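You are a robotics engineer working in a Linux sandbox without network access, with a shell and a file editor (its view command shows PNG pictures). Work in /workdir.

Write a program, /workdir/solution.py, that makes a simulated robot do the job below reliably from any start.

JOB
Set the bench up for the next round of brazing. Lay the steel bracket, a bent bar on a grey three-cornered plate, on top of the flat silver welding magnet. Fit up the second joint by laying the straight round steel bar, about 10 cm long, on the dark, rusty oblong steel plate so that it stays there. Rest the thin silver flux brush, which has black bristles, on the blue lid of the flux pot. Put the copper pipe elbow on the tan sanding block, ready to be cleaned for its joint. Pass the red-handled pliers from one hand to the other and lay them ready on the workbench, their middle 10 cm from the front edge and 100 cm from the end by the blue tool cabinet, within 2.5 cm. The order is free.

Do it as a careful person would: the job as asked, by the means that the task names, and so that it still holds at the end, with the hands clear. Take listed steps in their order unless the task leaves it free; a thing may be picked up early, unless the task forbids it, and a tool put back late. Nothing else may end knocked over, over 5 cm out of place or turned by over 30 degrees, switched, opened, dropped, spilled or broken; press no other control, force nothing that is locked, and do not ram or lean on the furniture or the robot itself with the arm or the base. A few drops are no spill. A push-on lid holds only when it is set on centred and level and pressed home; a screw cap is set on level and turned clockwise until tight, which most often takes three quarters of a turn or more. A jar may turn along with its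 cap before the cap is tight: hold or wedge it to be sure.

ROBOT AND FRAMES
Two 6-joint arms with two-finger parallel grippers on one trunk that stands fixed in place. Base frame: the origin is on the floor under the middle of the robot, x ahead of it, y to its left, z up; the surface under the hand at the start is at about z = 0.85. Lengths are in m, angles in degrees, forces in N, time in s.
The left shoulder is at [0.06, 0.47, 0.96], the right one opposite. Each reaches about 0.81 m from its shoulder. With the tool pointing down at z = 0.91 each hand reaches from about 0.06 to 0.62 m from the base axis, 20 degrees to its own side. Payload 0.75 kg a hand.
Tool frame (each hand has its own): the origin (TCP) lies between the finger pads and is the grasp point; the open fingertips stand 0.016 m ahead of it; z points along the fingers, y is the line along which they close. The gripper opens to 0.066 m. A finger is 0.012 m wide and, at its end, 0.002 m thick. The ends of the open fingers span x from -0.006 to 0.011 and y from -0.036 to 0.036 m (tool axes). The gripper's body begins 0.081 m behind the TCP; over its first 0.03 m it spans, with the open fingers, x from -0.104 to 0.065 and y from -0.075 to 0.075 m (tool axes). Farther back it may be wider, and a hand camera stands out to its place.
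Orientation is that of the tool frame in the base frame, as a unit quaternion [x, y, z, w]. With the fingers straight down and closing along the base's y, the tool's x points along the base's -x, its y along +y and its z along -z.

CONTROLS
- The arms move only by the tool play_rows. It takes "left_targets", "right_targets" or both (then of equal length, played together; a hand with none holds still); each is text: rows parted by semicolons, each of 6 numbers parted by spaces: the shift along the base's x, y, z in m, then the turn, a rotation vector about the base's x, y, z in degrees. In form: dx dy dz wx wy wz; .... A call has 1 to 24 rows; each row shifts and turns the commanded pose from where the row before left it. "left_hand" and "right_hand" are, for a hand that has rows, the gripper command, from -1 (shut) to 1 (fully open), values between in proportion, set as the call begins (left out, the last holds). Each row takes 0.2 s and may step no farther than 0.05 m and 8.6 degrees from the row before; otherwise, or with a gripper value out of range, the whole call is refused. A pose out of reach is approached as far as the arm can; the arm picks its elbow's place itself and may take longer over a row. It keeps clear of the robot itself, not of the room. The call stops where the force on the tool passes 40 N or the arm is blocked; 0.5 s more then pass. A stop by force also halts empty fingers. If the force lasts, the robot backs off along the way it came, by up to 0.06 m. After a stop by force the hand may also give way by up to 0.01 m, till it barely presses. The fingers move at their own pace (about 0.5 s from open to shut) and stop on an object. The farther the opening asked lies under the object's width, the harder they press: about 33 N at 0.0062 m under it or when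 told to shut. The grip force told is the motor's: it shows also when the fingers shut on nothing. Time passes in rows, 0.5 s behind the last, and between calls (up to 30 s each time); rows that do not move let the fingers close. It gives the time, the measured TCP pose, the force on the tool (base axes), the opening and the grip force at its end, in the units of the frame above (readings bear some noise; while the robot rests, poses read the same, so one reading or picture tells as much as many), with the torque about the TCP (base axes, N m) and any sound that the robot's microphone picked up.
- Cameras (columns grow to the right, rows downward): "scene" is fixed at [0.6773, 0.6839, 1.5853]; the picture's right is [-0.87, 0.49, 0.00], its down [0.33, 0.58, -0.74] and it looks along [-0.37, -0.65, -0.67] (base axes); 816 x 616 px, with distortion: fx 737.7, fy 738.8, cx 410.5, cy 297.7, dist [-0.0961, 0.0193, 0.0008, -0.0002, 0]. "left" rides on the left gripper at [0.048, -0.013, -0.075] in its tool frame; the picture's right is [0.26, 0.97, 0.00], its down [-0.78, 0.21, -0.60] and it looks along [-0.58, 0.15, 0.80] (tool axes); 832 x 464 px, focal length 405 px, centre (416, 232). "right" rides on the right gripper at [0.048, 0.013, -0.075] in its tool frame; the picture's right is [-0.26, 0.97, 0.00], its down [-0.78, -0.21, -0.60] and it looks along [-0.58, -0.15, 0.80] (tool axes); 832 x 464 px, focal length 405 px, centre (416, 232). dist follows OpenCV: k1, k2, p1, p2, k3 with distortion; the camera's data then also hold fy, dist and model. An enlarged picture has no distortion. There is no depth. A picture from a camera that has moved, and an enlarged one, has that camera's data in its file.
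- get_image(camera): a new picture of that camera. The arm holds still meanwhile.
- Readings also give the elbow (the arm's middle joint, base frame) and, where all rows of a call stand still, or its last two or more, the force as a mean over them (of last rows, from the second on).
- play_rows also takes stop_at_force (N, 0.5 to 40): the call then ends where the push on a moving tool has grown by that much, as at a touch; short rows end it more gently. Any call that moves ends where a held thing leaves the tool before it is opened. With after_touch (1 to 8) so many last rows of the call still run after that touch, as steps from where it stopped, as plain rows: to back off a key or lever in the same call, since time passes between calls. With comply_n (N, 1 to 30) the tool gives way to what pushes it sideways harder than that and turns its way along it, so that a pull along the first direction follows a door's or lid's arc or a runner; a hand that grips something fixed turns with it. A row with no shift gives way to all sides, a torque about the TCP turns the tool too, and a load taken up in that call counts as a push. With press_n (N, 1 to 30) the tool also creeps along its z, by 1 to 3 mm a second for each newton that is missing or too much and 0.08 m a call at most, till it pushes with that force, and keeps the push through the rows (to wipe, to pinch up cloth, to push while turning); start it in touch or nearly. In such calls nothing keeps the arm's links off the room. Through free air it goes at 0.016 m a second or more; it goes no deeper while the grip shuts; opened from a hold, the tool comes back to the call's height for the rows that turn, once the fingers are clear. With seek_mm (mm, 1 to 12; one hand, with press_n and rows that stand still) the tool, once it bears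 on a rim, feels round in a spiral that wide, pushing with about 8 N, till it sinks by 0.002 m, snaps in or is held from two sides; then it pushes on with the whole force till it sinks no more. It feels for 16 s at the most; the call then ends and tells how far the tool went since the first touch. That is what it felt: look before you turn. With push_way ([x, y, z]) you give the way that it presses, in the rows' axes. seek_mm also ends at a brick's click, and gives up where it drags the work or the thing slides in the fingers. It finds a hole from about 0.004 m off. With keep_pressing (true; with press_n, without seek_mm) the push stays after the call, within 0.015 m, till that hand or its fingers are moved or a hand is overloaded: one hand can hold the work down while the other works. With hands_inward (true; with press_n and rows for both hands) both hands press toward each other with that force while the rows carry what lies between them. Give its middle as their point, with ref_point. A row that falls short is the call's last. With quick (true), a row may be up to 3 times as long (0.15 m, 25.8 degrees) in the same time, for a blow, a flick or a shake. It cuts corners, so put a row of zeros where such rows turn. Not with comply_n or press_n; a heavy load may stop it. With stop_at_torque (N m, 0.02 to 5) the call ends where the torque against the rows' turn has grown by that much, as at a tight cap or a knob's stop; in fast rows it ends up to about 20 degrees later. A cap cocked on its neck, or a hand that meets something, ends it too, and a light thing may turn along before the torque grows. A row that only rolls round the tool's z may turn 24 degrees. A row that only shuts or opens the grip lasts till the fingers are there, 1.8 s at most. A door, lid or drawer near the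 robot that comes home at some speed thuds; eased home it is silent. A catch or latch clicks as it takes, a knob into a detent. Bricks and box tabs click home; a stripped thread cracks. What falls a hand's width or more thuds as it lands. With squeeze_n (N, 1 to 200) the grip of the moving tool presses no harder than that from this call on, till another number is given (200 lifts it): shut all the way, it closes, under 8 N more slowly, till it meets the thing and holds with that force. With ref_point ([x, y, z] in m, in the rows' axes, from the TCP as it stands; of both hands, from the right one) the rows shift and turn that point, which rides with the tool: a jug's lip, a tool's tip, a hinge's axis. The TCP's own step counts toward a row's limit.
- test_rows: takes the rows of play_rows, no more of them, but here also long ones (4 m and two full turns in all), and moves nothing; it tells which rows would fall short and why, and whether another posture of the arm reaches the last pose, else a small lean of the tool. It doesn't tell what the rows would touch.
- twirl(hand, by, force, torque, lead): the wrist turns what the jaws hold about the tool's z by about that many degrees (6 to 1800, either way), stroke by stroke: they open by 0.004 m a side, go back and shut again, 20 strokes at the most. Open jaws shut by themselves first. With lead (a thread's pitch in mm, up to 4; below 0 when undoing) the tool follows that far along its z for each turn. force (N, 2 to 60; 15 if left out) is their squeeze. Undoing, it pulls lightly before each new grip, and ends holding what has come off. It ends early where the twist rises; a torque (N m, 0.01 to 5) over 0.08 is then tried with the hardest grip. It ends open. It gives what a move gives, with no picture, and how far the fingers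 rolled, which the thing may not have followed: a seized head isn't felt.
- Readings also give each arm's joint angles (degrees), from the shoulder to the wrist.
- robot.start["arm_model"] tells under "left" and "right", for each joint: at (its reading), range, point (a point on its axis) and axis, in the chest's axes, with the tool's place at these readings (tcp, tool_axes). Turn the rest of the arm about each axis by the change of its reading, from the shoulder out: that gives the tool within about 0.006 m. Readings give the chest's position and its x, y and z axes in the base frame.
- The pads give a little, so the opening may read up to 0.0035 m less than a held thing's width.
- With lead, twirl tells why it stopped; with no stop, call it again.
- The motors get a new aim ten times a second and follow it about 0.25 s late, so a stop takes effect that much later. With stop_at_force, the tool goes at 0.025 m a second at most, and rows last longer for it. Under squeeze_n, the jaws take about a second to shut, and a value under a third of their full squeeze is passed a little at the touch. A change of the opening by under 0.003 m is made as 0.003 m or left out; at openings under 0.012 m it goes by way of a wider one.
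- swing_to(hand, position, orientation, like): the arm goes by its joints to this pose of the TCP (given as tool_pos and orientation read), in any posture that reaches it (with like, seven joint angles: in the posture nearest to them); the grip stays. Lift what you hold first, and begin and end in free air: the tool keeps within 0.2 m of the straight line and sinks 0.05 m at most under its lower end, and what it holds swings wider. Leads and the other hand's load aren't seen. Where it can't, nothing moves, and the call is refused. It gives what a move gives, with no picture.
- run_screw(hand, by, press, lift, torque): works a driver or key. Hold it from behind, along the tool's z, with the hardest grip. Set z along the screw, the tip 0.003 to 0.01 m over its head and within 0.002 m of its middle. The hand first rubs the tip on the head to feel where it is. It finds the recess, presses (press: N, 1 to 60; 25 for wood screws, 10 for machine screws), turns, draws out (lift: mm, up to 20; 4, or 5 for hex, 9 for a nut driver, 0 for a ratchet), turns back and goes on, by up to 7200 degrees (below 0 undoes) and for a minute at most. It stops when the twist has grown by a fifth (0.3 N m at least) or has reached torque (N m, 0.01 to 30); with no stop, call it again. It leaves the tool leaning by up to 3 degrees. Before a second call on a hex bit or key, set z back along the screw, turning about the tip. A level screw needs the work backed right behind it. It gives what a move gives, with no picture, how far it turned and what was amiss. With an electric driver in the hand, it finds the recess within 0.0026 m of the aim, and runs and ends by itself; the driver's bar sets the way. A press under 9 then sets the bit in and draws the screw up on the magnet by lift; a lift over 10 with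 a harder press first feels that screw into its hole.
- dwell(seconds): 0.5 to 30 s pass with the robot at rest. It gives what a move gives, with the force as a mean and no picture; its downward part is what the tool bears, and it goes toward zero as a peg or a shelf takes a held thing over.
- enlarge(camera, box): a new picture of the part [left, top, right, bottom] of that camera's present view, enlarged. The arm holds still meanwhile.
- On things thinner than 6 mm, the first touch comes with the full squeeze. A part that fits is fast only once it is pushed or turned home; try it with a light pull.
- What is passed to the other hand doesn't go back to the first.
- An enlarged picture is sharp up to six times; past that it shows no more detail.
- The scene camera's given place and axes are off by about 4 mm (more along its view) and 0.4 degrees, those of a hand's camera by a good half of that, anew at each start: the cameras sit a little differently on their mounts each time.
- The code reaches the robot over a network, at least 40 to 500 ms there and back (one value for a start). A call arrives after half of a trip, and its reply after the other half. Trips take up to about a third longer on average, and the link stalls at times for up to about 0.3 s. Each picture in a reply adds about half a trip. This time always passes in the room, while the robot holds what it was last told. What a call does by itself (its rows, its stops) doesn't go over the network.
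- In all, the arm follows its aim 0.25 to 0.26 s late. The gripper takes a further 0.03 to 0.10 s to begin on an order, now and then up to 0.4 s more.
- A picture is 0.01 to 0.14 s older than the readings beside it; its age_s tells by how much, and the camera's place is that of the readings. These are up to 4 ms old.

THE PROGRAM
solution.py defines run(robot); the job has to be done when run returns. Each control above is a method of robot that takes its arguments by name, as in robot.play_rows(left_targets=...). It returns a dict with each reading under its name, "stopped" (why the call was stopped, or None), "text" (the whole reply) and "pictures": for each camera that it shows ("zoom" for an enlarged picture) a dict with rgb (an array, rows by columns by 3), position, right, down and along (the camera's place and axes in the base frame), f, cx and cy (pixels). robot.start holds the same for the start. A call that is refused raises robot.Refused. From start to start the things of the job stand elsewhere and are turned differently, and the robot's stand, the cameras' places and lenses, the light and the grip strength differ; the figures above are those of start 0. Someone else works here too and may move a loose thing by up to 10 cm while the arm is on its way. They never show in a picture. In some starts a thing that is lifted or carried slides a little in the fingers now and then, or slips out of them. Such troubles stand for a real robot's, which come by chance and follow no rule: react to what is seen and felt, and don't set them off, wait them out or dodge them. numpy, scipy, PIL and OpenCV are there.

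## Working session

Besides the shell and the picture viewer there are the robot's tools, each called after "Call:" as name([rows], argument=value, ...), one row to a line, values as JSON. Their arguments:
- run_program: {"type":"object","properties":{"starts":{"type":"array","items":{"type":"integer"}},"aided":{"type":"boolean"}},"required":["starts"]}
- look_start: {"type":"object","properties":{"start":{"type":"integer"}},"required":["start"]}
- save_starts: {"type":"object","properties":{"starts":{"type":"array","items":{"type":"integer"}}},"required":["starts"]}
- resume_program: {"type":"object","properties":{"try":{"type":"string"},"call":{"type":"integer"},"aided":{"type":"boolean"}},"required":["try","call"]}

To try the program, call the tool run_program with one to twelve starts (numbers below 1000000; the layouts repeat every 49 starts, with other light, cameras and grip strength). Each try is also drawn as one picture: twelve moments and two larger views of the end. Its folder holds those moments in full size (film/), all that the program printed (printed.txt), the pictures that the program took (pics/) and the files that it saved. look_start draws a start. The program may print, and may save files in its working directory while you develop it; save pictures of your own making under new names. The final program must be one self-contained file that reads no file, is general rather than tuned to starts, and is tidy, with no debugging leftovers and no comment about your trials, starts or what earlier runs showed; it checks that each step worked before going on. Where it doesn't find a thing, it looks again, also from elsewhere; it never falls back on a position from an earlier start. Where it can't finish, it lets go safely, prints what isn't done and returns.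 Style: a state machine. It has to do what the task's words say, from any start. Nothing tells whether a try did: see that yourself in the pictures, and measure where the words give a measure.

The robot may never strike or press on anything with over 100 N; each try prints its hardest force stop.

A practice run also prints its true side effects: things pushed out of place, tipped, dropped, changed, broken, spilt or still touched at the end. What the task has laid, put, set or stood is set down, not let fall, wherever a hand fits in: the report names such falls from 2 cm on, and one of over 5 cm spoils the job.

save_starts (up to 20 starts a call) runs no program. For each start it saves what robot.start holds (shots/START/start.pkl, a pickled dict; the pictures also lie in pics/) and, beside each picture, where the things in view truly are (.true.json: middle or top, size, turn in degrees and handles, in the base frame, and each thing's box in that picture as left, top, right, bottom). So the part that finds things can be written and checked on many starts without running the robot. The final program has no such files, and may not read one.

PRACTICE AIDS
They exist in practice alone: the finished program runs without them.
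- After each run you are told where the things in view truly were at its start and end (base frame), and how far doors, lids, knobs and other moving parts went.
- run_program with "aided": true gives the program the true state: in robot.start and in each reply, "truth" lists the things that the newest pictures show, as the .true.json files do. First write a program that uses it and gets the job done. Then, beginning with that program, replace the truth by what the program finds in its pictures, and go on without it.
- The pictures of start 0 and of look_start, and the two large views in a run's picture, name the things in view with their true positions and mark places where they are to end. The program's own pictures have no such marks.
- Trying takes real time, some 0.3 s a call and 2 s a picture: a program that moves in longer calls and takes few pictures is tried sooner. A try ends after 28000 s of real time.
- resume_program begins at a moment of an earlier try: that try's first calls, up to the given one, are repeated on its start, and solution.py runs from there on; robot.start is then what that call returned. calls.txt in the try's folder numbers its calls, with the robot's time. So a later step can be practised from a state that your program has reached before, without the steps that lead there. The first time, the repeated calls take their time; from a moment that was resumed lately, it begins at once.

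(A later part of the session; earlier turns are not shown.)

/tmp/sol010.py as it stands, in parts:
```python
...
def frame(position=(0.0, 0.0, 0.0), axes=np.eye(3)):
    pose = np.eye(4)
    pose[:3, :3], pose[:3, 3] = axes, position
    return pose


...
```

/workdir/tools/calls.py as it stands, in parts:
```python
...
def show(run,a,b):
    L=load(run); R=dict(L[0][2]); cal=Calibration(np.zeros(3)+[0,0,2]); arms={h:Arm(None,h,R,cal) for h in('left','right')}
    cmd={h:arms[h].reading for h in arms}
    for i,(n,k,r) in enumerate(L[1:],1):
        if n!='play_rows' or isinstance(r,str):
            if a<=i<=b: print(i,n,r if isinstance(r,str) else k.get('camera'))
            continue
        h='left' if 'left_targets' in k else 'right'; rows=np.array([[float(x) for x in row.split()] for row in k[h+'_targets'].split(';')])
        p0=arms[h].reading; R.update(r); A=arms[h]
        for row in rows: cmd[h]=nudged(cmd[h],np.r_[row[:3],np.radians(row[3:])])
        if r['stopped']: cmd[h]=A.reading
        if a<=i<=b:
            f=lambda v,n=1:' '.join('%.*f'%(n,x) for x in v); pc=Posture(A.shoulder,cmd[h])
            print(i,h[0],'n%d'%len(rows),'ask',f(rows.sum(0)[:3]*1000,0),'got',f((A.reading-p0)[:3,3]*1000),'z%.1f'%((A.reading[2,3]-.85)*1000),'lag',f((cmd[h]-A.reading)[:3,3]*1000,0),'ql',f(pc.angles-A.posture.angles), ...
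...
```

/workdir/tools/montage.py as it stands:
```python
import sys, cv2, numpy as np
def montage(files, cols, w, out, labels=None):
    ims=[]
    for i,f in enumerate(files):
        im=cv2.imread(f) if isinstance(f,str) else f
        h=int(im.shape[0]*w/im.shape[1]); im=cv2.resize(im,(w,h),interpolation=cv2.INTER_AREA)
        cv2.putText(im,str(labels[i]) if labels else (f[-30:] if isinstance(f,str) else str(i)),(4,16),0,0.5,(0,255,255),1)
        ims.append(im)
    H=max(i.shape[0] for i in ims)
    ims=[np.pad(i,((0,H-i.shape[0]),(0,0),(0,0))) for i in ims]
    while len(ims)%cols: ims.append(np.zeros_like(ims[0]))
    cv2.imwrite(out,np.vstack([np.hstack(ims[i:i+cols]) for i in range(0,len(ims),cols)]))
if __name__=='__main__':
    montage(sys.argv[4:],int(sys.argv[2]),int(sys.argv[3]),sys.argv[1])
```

View /workdir/runs/010_start0/film.png

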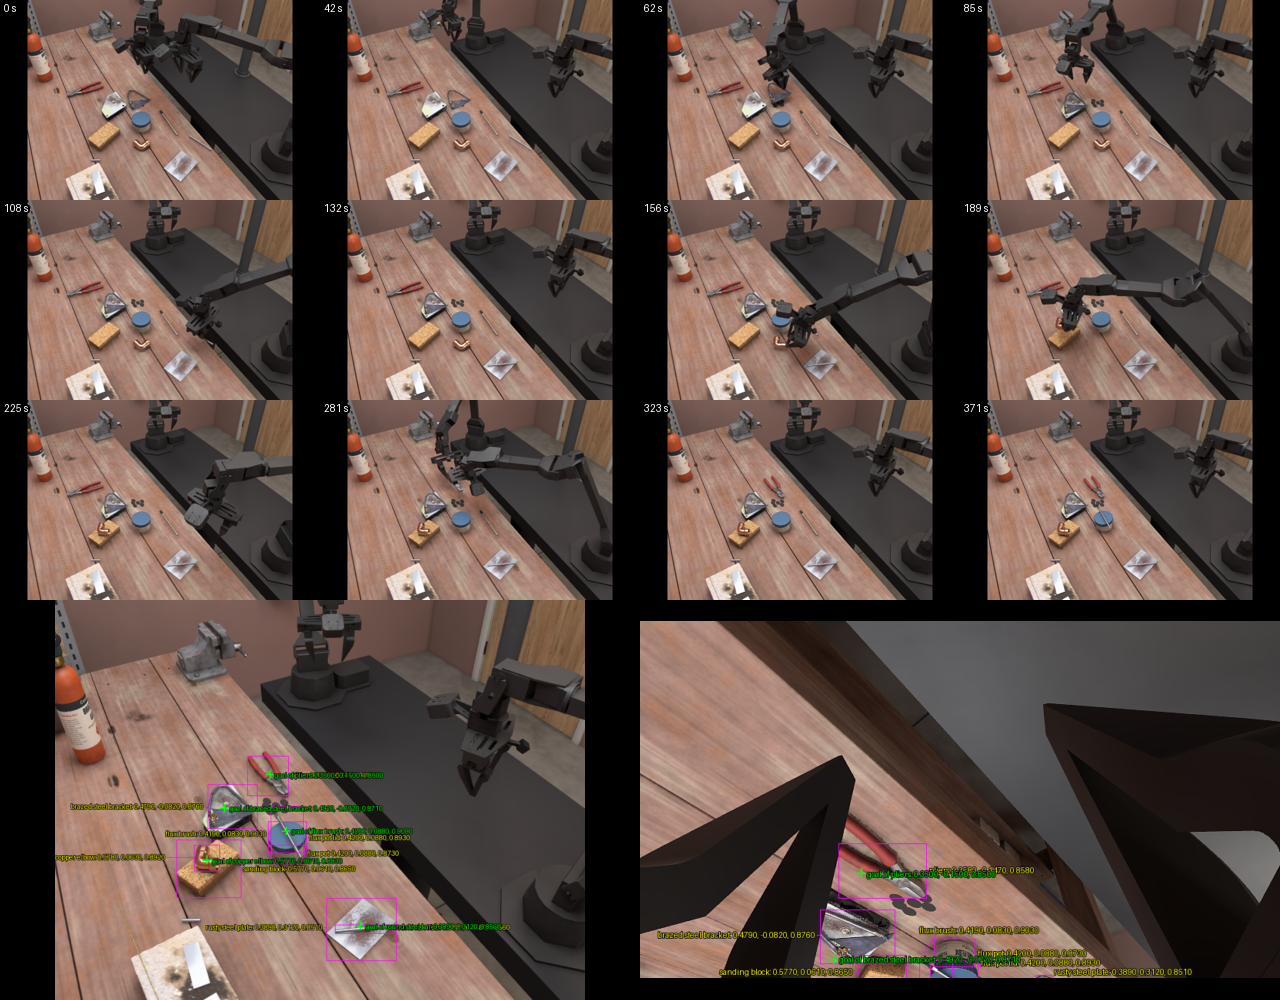

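```bash
cd /workdir && python3 - <<'E'
s=open('tools/calls.py').read()
s=s.replace("""        if n!='play_rows' or isinstance(r,str):
""","""        if n=='swing_to' and not isinstance(r,str):
            R.update(r); cmd[k['hand']]=frame(k['position'],Rotation.from_quat(k['orientation']).as_matrix())
        if n!='play_rows' or isinstance(r,str):
""")
open('tools/calls.py','w').write(s)
E
python3 tools/calls.py runs/010_start0 1 4 18 47 93 101 231 241 | cut -c1-170
```

```text
1 swing_to None
2 l n11 ask -144 139 -31 got -141.7 136.9 -26.3 z198.7 lag -2 3 4 ql -0.4 -1.1 -0.0 0.0 0.5 0.1 F 4 -11 4 sp 0.362/0.362 w66.0 
3 swing_to None
4 r n11 ask -226 -192 15 got -225.4 -190.9 25.5 z199.0 lag -1 -2 4 ql -0.0 -0.9 -0.1 0.1 0.4 -0.4 F 5 10 6 sp 0.362/0.362 w66.0 
18 l n10 ask -179 -2 -14 got -175.7 -4.6 -14.5 z197.6 lag -2 2 4 ql -0.5 -1.3 0.2 0.1 -0.1 -0.0 F 4 -12 6 sp 0.362/0.361 w66.0 
19 r n3 ask 0 0 0 got 0.1 0.1 0.1 z212.2 lag 1 -0 3 ql -0.1 -0.2 -0.5 -0.1 0.1 0.3 F -4 -4 -3 sp 0.439/0.441 w66.0 
20 r n11 ask 64 203 -95 got 63.7 198.6 -99.3 z112.9 lag 1 5 8 ql 0.1 -0.2 -1.1 0.2 -0.0 0.2 F -13 -17 -4 sp 0.526/0.529 w66.0 
21 get_image right
22 r n3 ask 0 0 0 got 1.0 2.0 -0.5 z112.4 lag 0 3 8 ql 0.1 -0.7 -0.4 0.1 -0.3 0.3 F -10 -11 -4 sp 0.528/0.529 w24.1 
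23 r n4 ask -21 -28 -45 got -22.5 -25.5 -54.7 z57.7 lag 2 0 18 ql -0.2 -2.5 0.5 0.2 -0.5 -0.3 F 14 15 -0 sp 0.478/0.476 w24.1 
24 get_image right
25 r n5 ask -2 -1 -34 got -0.4 -0.9 -17.5 z40.2 lag 0 -0 1 ql -0.1 -0.2 0.0 0.3 0.1 0.1 F 2 4 6 sp 0.471/0.471 w24.1 
26 r n3 ask -3 3 -11 got -1.4 0.9 -11.3 z28.9 lag -1 1 2 ql 0.2 -0.2 -0.0 0.1 -0.0 0.0 F 3 4 6 sp 0.470/0.470 w24.1 
27 r n1 ask 0 0 -5 got -0.4 0.2 -4.9 z24.0 lag -1 1 2 ql 0.1 -0.2 -0.1 0.1 0.0 -0.3 F 4 3 6 sp 0.468/0.469 w24.1 
28 r n1 ask -0 0 -2 got 0.1 0.2 -2.1 z21.9 lag -1 1 2 ql 0.2 -0.2 -0.0 0.1 0.0 -0.3 F 4 4 6 sp 0.468/0.468 w24.1 
29 r n1 ask -0 0 -2 got 0.1 0.2 -0.9 z21.0 lag -1 1 1 ql 0.1 -0.1 0.1 0.2 -0.1 -0.5 F 5 3 11 sp 0.468/0.468 w24.0 
30 r n2 ask 3 -2 -2 got 0.1 -0.1 0.0 z21.0 lag 1 -1 -1 ql -0.2 0.1 0.1 0.3 -0.3 -0.5 F -2 -1 9 sp 0.468/0.467 w23.8 
31 r n1 ask -0 0 3 got -0.2 0.0 0.0 z21.0 lag 1 -0 2 ql -0.1 -0.3 0.1 -0.0 -0.2 0.2 F -5 -3 4 sp 0.468/0.468 w24.1 
32 r n3 ask 0 0 0 got 1.1 0.0 0.1 z21.1 lag 0 -0 2 ql -0.0 -0.3 0.0 -0.1 0.0 0.2 F 6 6 8 sp 0.468/0.468 w5.3 
33 r n8 ask 4 2 59 got -0.9 -2.0 33.7 z54.8 lag 5 4 27 ql -0.1 -2.6 -1.0 -0.1 0.2 -0.0 F -1 -2 -10 sp 0.477/0.480 w5.3 
34 r n3 ask -2 -2 36 got 0.0 -0.8 37.0 z91.8 lag 3 3 26 ql -0.1 -2.3 -1.3 0.2 0.4 0.1 F -2 -2 -11 sp 0.488/0.492 w5.3 
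35 r n8 ask 113 4 -18 got 111.9 5.2 -1.6 z90.2 lag 4 2 10 ql -0.2 -0.2 -1.5 -0.0 0.4 0.4 F -21 -17 -6 sp 0.560/0.563 w5.3 
36 r n2 ask 1 -1 -17 got 3.6 1.1 -11.8 z78.4 lag 2 -1 5 ql -0.2 -0.4 -0.1 0.0 -0.0 0.1 F 5 4 6 sp 0.558/0.558 w5.3 
37 get_image right
38 enlarge scene
39 r n4 ask -2 -3 -16 got -1.5 -2.8 -15.3 z63.1 lag 1 -0 4 ql -0.2 -0.5 0.1 0.2 -0.2 -0.3 F 5 3 5 sp 0.552/0.552 w5.3 
40 r n4 ask -2 2 -12 got -1.2 1.0 -12.5 z50.6 lag 1 1 5 ql -0.1 -0.4 0.0 0.5 -0.1 -0.4 F 3 3 5 sp 0.548/0.548 w5.3 
41 r n1 ask 0 0 -6 got -0.3 0.1 -4.5 z46.1 lag 1 1 3 ql -0.2 -0.3 0.1 0.5 -0.3 -0.5 F 5 4 7 sp 0.547/0.547 w5.3 
42 r n1 ask 0 0 -2 got 0.1 -0.2 -1.7 z44.4 lag 1 1 3 ql -0.1 -0.2 -0.1 0.5 -0.1 -0.5 F 5 4 7 sp 0.546/0.546 w5.3 
43 r n1 ask 0 0 -2 got 0.1 0.1 -0.9 z43.5 lag 1 1 2 ql -0.1 -0.1 -0.1 0.5 -0.1 -0.5 F 6 4 10 sp 0.545/0.546 w5.3 
44 r n1 ask 0 -0 -2 got 0.3 0.3 0.0 z43.5 lag 0 1 -0 ql -0.1 0.1 -0.1 0.4 -0.1 -0.6 F 7 5 11 sp 0.545/0.545 w5.3 
45 r n1 ask 0 0 5 got 0.0 0.1 0.0 z43.5 lag 1 1 5 ql -0.1 -0.6 0.2 0.4 -0.4 -0.4 F -3 -1 6 sp 0.546/0.545 w5.3 
46 r n3 ask 0 0 0 got -0.8 0.6 -0.1 z43.4 lag 1 0 5 ql -0.1 -0.4 -0.1 -0.0 -0.0 -0.1 F 13 9 11 sp 0.545/0.545 w29.7 
47 r n10 ask 0 -0 74 got -1.3 -1.5 47.1 z90.5 lag 3 2 32 ql -0.1 -2.6 -1.3 -0.0 0.4 0.1 F -3 -2 -9 sp 0.556/0.559 w30.3 
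93 get_image left
94 l n5 ask 2 2 -16 got 0.4 0.2 -16.1 z38.9 lag 1 1 2 ql 0.2 -0.3 0.1 -0.2 -0.0 0.3 F 3 -2 7 sp 0.401/0.400 w51.7 
95 l n3 ask -2 -2 -12 got 0.1 0.3 -10.6 z28.3 lag -1 -1 1 ql -0.2 -0.2 0.0 0.2 0.1 -0.2 F 3 0 6 sp 0.398/0.398 w51.7 
96 l n1 ask -0 -0 -7 got -0.2 0.2 -7.2 z21.1 lag -1 -1 1 ql -0.2 -0.2 0.0 0.3 -0.0 -0.3 F 1 2 5 sp 0.396/0.396 w51.7 
97 l n1 ask 0 0 -2 got 0.1 0.1 -0.3 z20.8 lag -1 -1 -0 ql -0.2 0.0 0.1 0.3 -0.3 -0.3 F -3 3 8 sp 0.396/0.396 w51.7 
98 l n1 ask 0 0 -2 got 0.1 -0.1 -0.1 z20.7 lag -1 -1 -2 ql -0.2 0.3 0.2 -0.3 -0.5 0.3 F 0 -0 12 sp 0.396/0.395 w51.7 
99 l n1 ask 0 0 3 got 0.0 -0.1 0.0 z20.7 lag -1 -1 1 ql -0.2 -0.2 0.0 0.1 0.1 -0.1 F -2 2 8 sp 0.396/0.396 w51.7 
100 l n3 ask 0 0 0 got -0.2 -0.2 0.1 z20.8 lag -1 -1 1 ql -0.2 -0.1 0.0 0.3 0.1 -0.1 F -1 2 6 sp 0.396/0.396 w23.2 
101 l n3 ask 0 0 0 got 0.9 0.6 0.1 z20.9 lag -2 -1 1 ql -0.2 -0.2 0.1 -0.8 0.1 0.7 F 0 -0 1 sp 0.396/0.396 w43.2 
231 enlarge scene
232 l n5 ask -1 1 -21 got 0.8 -0.3 -17.1 z82.8 lag 1 0 4 ql 0.0 -0.6 0.2 0.1 -0.3 0.0 F 4 -5 6 sp 0.557/0.556 w5.7 
233 l n3 ask -3 -2 -11 got -2.2 -0.5 -11.0 z71.8 lag -0 -1 4 ql -0.1 -0.5 0.0 0.0 -0.1 0.2 F 6 -4 6 sp 0.552/0.552 w5.7 
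234 l n1 ask 0 -0 -6 got -0.4 -0.4 -4.9 z66.9 lag -0 -1 3 ql -0.1 -0.4 0.2 0.0 -0.3 0.2 F 5 -4 7 sp 0.551/0.550 w5.7 
235 l n1 ask -0 -0 -2 got 0.2 -0.1 -1.9 z65.0 lag -1 -1 3 ql -0.2 -0.5 0.3 0.0 -0.4 -0.0 F 2 -2 7 sp 0.550/0.550 w5.7 
236 l n1 ask 0 0 -2 got 0.3 -0.3 -0.2 z64.8 lag -1 -1 1 ql -0.1 -0.4 0.5 0.0 -0.5 -0.0 F 5 -4 11 sp 0.550/0.549 w5.7 
237 l n1 ask 0 -0 3 got 0.0 0.0 0.1 z64.9 lag -0 -1 4 ql -0.1 -0.4 -0.2 0.0 0.1 0.2 F -11 13 2 sp 0.550/0.550 w5.7 
238 l n3 ask 0 0 0 got 0.4 0.0 0.4 z65.3 lag -1 -1 4 ql -0.1 -0.4 0.0 -0.1 -0.1 0.3 F 6 -5 3 sp 0.550/0.550 w31.6 
239 l n10 ask 0 0 74 got -0.7 0.4 45.5 z110.8 lag 0 -2 32 ql -0.1 -2.7 -1.4 -0.1 0.7 -0.1 F -2 3 -9 sp 0.564/0.567 w31.6 
240 l n3 ask 0 0 0 got 0.2 -0.2 2.0 z112.8 lag 0 -2 30 ql -0.1 -2.5 -1.3 0.0 0.6 0.1 F 6 -5 -5 sp 0.564/0.567 w65.7 
241 l n2 ask -11 -13 -8 got -10.3 -11.7 12.8 z125.6 lag -0 -3 10 ql -0.3 0.0 -1.9 0.1 1.1 -0.4 F -19 22 -8 sp 0.572/0.575 w65.7 
```

```bash
cd /workdir && grep -v "reg doubt\|learn\|again" runs/010_start1/log.txt | grep -A14 -B6 "MISHAP" | cut -c1-150
```

```text
90|   search copper elbow c0.77 s1.00 m0.47 (523.2 272.0 0.0 y81)
90|  follow copper elbow moved 19.0 (523.2 272.0 0.0 y81)
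90| == choose t=148 cpu=35
90| plan copper elbow 1.9 l g1 t12 l0 o44 > None (455.7 81.9 30.0 y26)
90| == approach t=148 cpu=35
93|   search copper elbow c0.45 s0.56 m0.09 (467.6 214.5 0.0 y-99)
93| !! MISHAP the copper elbow is not where it was
93| == recover t=152 cpu=36
94| == survey t=155 cpu=36
105|   search copper elbow c0.68 s0.94 m0.35 (451.3 222.9 0.0 y74)
105|   search copper elbow c0.49 s1.00 m0.19 (499.3 41.4 30.0 y20)
105| == choose t=158 cpu=42
105| plan copper elbow 1.5 l g0 t-12 l0 o52 > None (455.6 81.4 30.0 y46)
105| == approach t=158 cpu=42
109|   search copper elbow c0.76 s1.00 m0.46 (446.2 230.8 0.0 y92)
109|  follow copper elbow moved 21.4 (446.2 230.8 0.0 y92)
109| == choose t=173 cpu=43
109| plan copper elbow 2.9 l g2 t12 l0 o44 > None (458.3 81.9 30.0 y-114)
109| == approach t=173 cpu=44
112|   search copper elbow c0.80 s1.00 m0.50 (446.6 229.2 0.0 y81)
112|  follow copper elbow moved 9.4 (446.6 229.2 0.0 y80)
--
160|  follow pliers moved 1.6 (394.6 -356.5 0.0 y1)
160| == pick t=249 cpu=54
163|  follow pliers moved 0.0 (394.6 -356.5 0.0 y1)
170|  touch r off -0.1 2.8 -0.5 / 0.2 0.1 0.2 F [-1.1, -1.4, 5.7] calls 7
171|  grip r 0 -> 22.4 25.0
172| == hand_over t=265 cpu=54
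173| !! MISHAP the right arm stopped: stopped in row 3 (right hand): the held thing left the tool; the commanded pose is now the measured one
173| == recover t=266 cpu=54
173| == recover t=266 cpu=54
175| == survey t=270 cpu=54
187|   search pliers c0.73 s0.73 m0.31 (399.2 -349.0 0.0 y6)
187| == choose t=274 cpu=60
187| plan pliers 2.2 r g2 t-12 l0 o50 > l g1 t42 l0 o66 (301.1 -201.9 0.0 y-50)
187| == approach t=274 cpu=61
190|   search pliers c0.77 s0.82 m0.39 (400.2 -349.6 0.0 y7)
190|  follow pliers moved 2.3 (400.2 -349.6 0.0 y7)
190| == pick t=287 cpu=62
194|  follow pliers moved 0.0 (400.2 -349.6 0.0 y7)
201|  touch r off -1.3 -1.2 -0.6 / 0.2 0.7 -0.0 F [3.9, 2.4, 11.7] calls 7
202|  grip r 0 -> 22.8 25.3
203| == hand_over t=303 cpu=63
```

```bash
cd /workdir && ls runs/010_start1/fit runs/010_start0/fit | tr '\n' ' '; python3 - <<'E'
import sys,glob,cv2; sys.path.insert(0,'/workdir/tools')
from montage import montage
import numpy as np
ims=[];lab=[]
for f in sorted(glob.glob('/workdir/runs/010_start*/fit/*elbow.jpg')):
    im=cv2.imread(f); g=(im[...,1].astype(int)-im[...,0]>120)&(im[...,1].astype(int)-im[...,2]>120); ys,xs=np.nonzero(g)
    if len(xs)==0: continue
    cx,cy=int(xs.mean()),int(ys.mean()); r=int(max(np.ptp(xs),np.ptp(ys))*.75)+5
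    ims.append(cv2.getRectSubPix(im,(2*r,2*r),(cx,cy))); lab.append(f[22:28]+f[-17:-10])
montage(ims,6,260,'/workdir/view/m.png',lab)
E
```

```text
runs/010_start0/fit: 021_001_bracket.jpg 024_002_bracket.jpg 038_003_bracket.jpg 038_004_bracket.jpg 038_005_magnet.jpg 038_006_magnet.jpg 052_007_bracket.jpg 052_008_bracket.jpg 056_009_bar.jpg 059_010_bar.jpg 072_011_bar.jpg 072_012_bar.jpg 072_013_plate.jpg 072_014_plate.jpg 085_015_bar.jpg 085_016_bar.jpg 089_017_elbow.jpg 093_018_elbow.jpg 108_019_elbow.jpg 111_020_elbow.jpg 115_021_elbow.jpg 128_022_elbow.jpg 128_023_elbow.jpg 128_024_block.jpg 128_025_block.jpg 144_026_elbow.jpg 144_027_elbow.jpg 164_028_pliers.jpg 167_029_pliers.jpg 187_030_pliers.jpg 187_031_pliers.jpg 187_032_pliers.jpg 196_033_pliers.jpg 196_034_pliers.jpg 212_035_pliers.jpg 212_036_pliers.jpg 216_037_brush.jpg 219_038_brush.jpg 231_039_brush.jpg 231_040_brush.jpg 231_041_pot.jpg 231_042_pot.jpg 246_043_brush.jpg 246_044_brush.jpg  runs/010_start1/fit: 021_001_bracket.jpg 024_002_bracket.jpg 041_003_bracket.jpg 041_004_bracket.jpg 041_005_magnet.jpg 041_006_magnet.jpg 056_007_bracket.jpg 056_008_bracket.jpg 060_009_bar.jpg 063_010_bar.jpg 074_011_bar.jpg 074_012_bar.jpg 074_013_plate.jpg 074_014_plate.jpg 086_015_bar.jpg 086_016_bar.jpg 090_017_elbow.jpg 109_018_elbow.jpg 112_019_elbow.jpg 116_020_elbow.jpg 129_021_elbow.jpg 129_022_elbow.jpg 129_023_block.jpg 129_024_block.jpg 140_025_elbow.jpg 140_026_elbow.jpg 160_027_pliers.jpg 163_028_pliers.jpg 190_029_pliers.jpg 194_030_pliers.jpg 212_031_pliers.jpg 212_032_pliers.jpg 212_033_pliers.jpg 221_034_pliers.jpg 221_035_pliers.jpg 235_036_pliers.jpg 235_037_pliers.jpg 239_038_brush.jpg 242_039_brush.jpg 253_040_brush.jpg 253_041_brush.jpg 253_042_pot.jpg 253_043_pot.jpg 265_044_brush.jpg 265_045_brush.jpg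 
```

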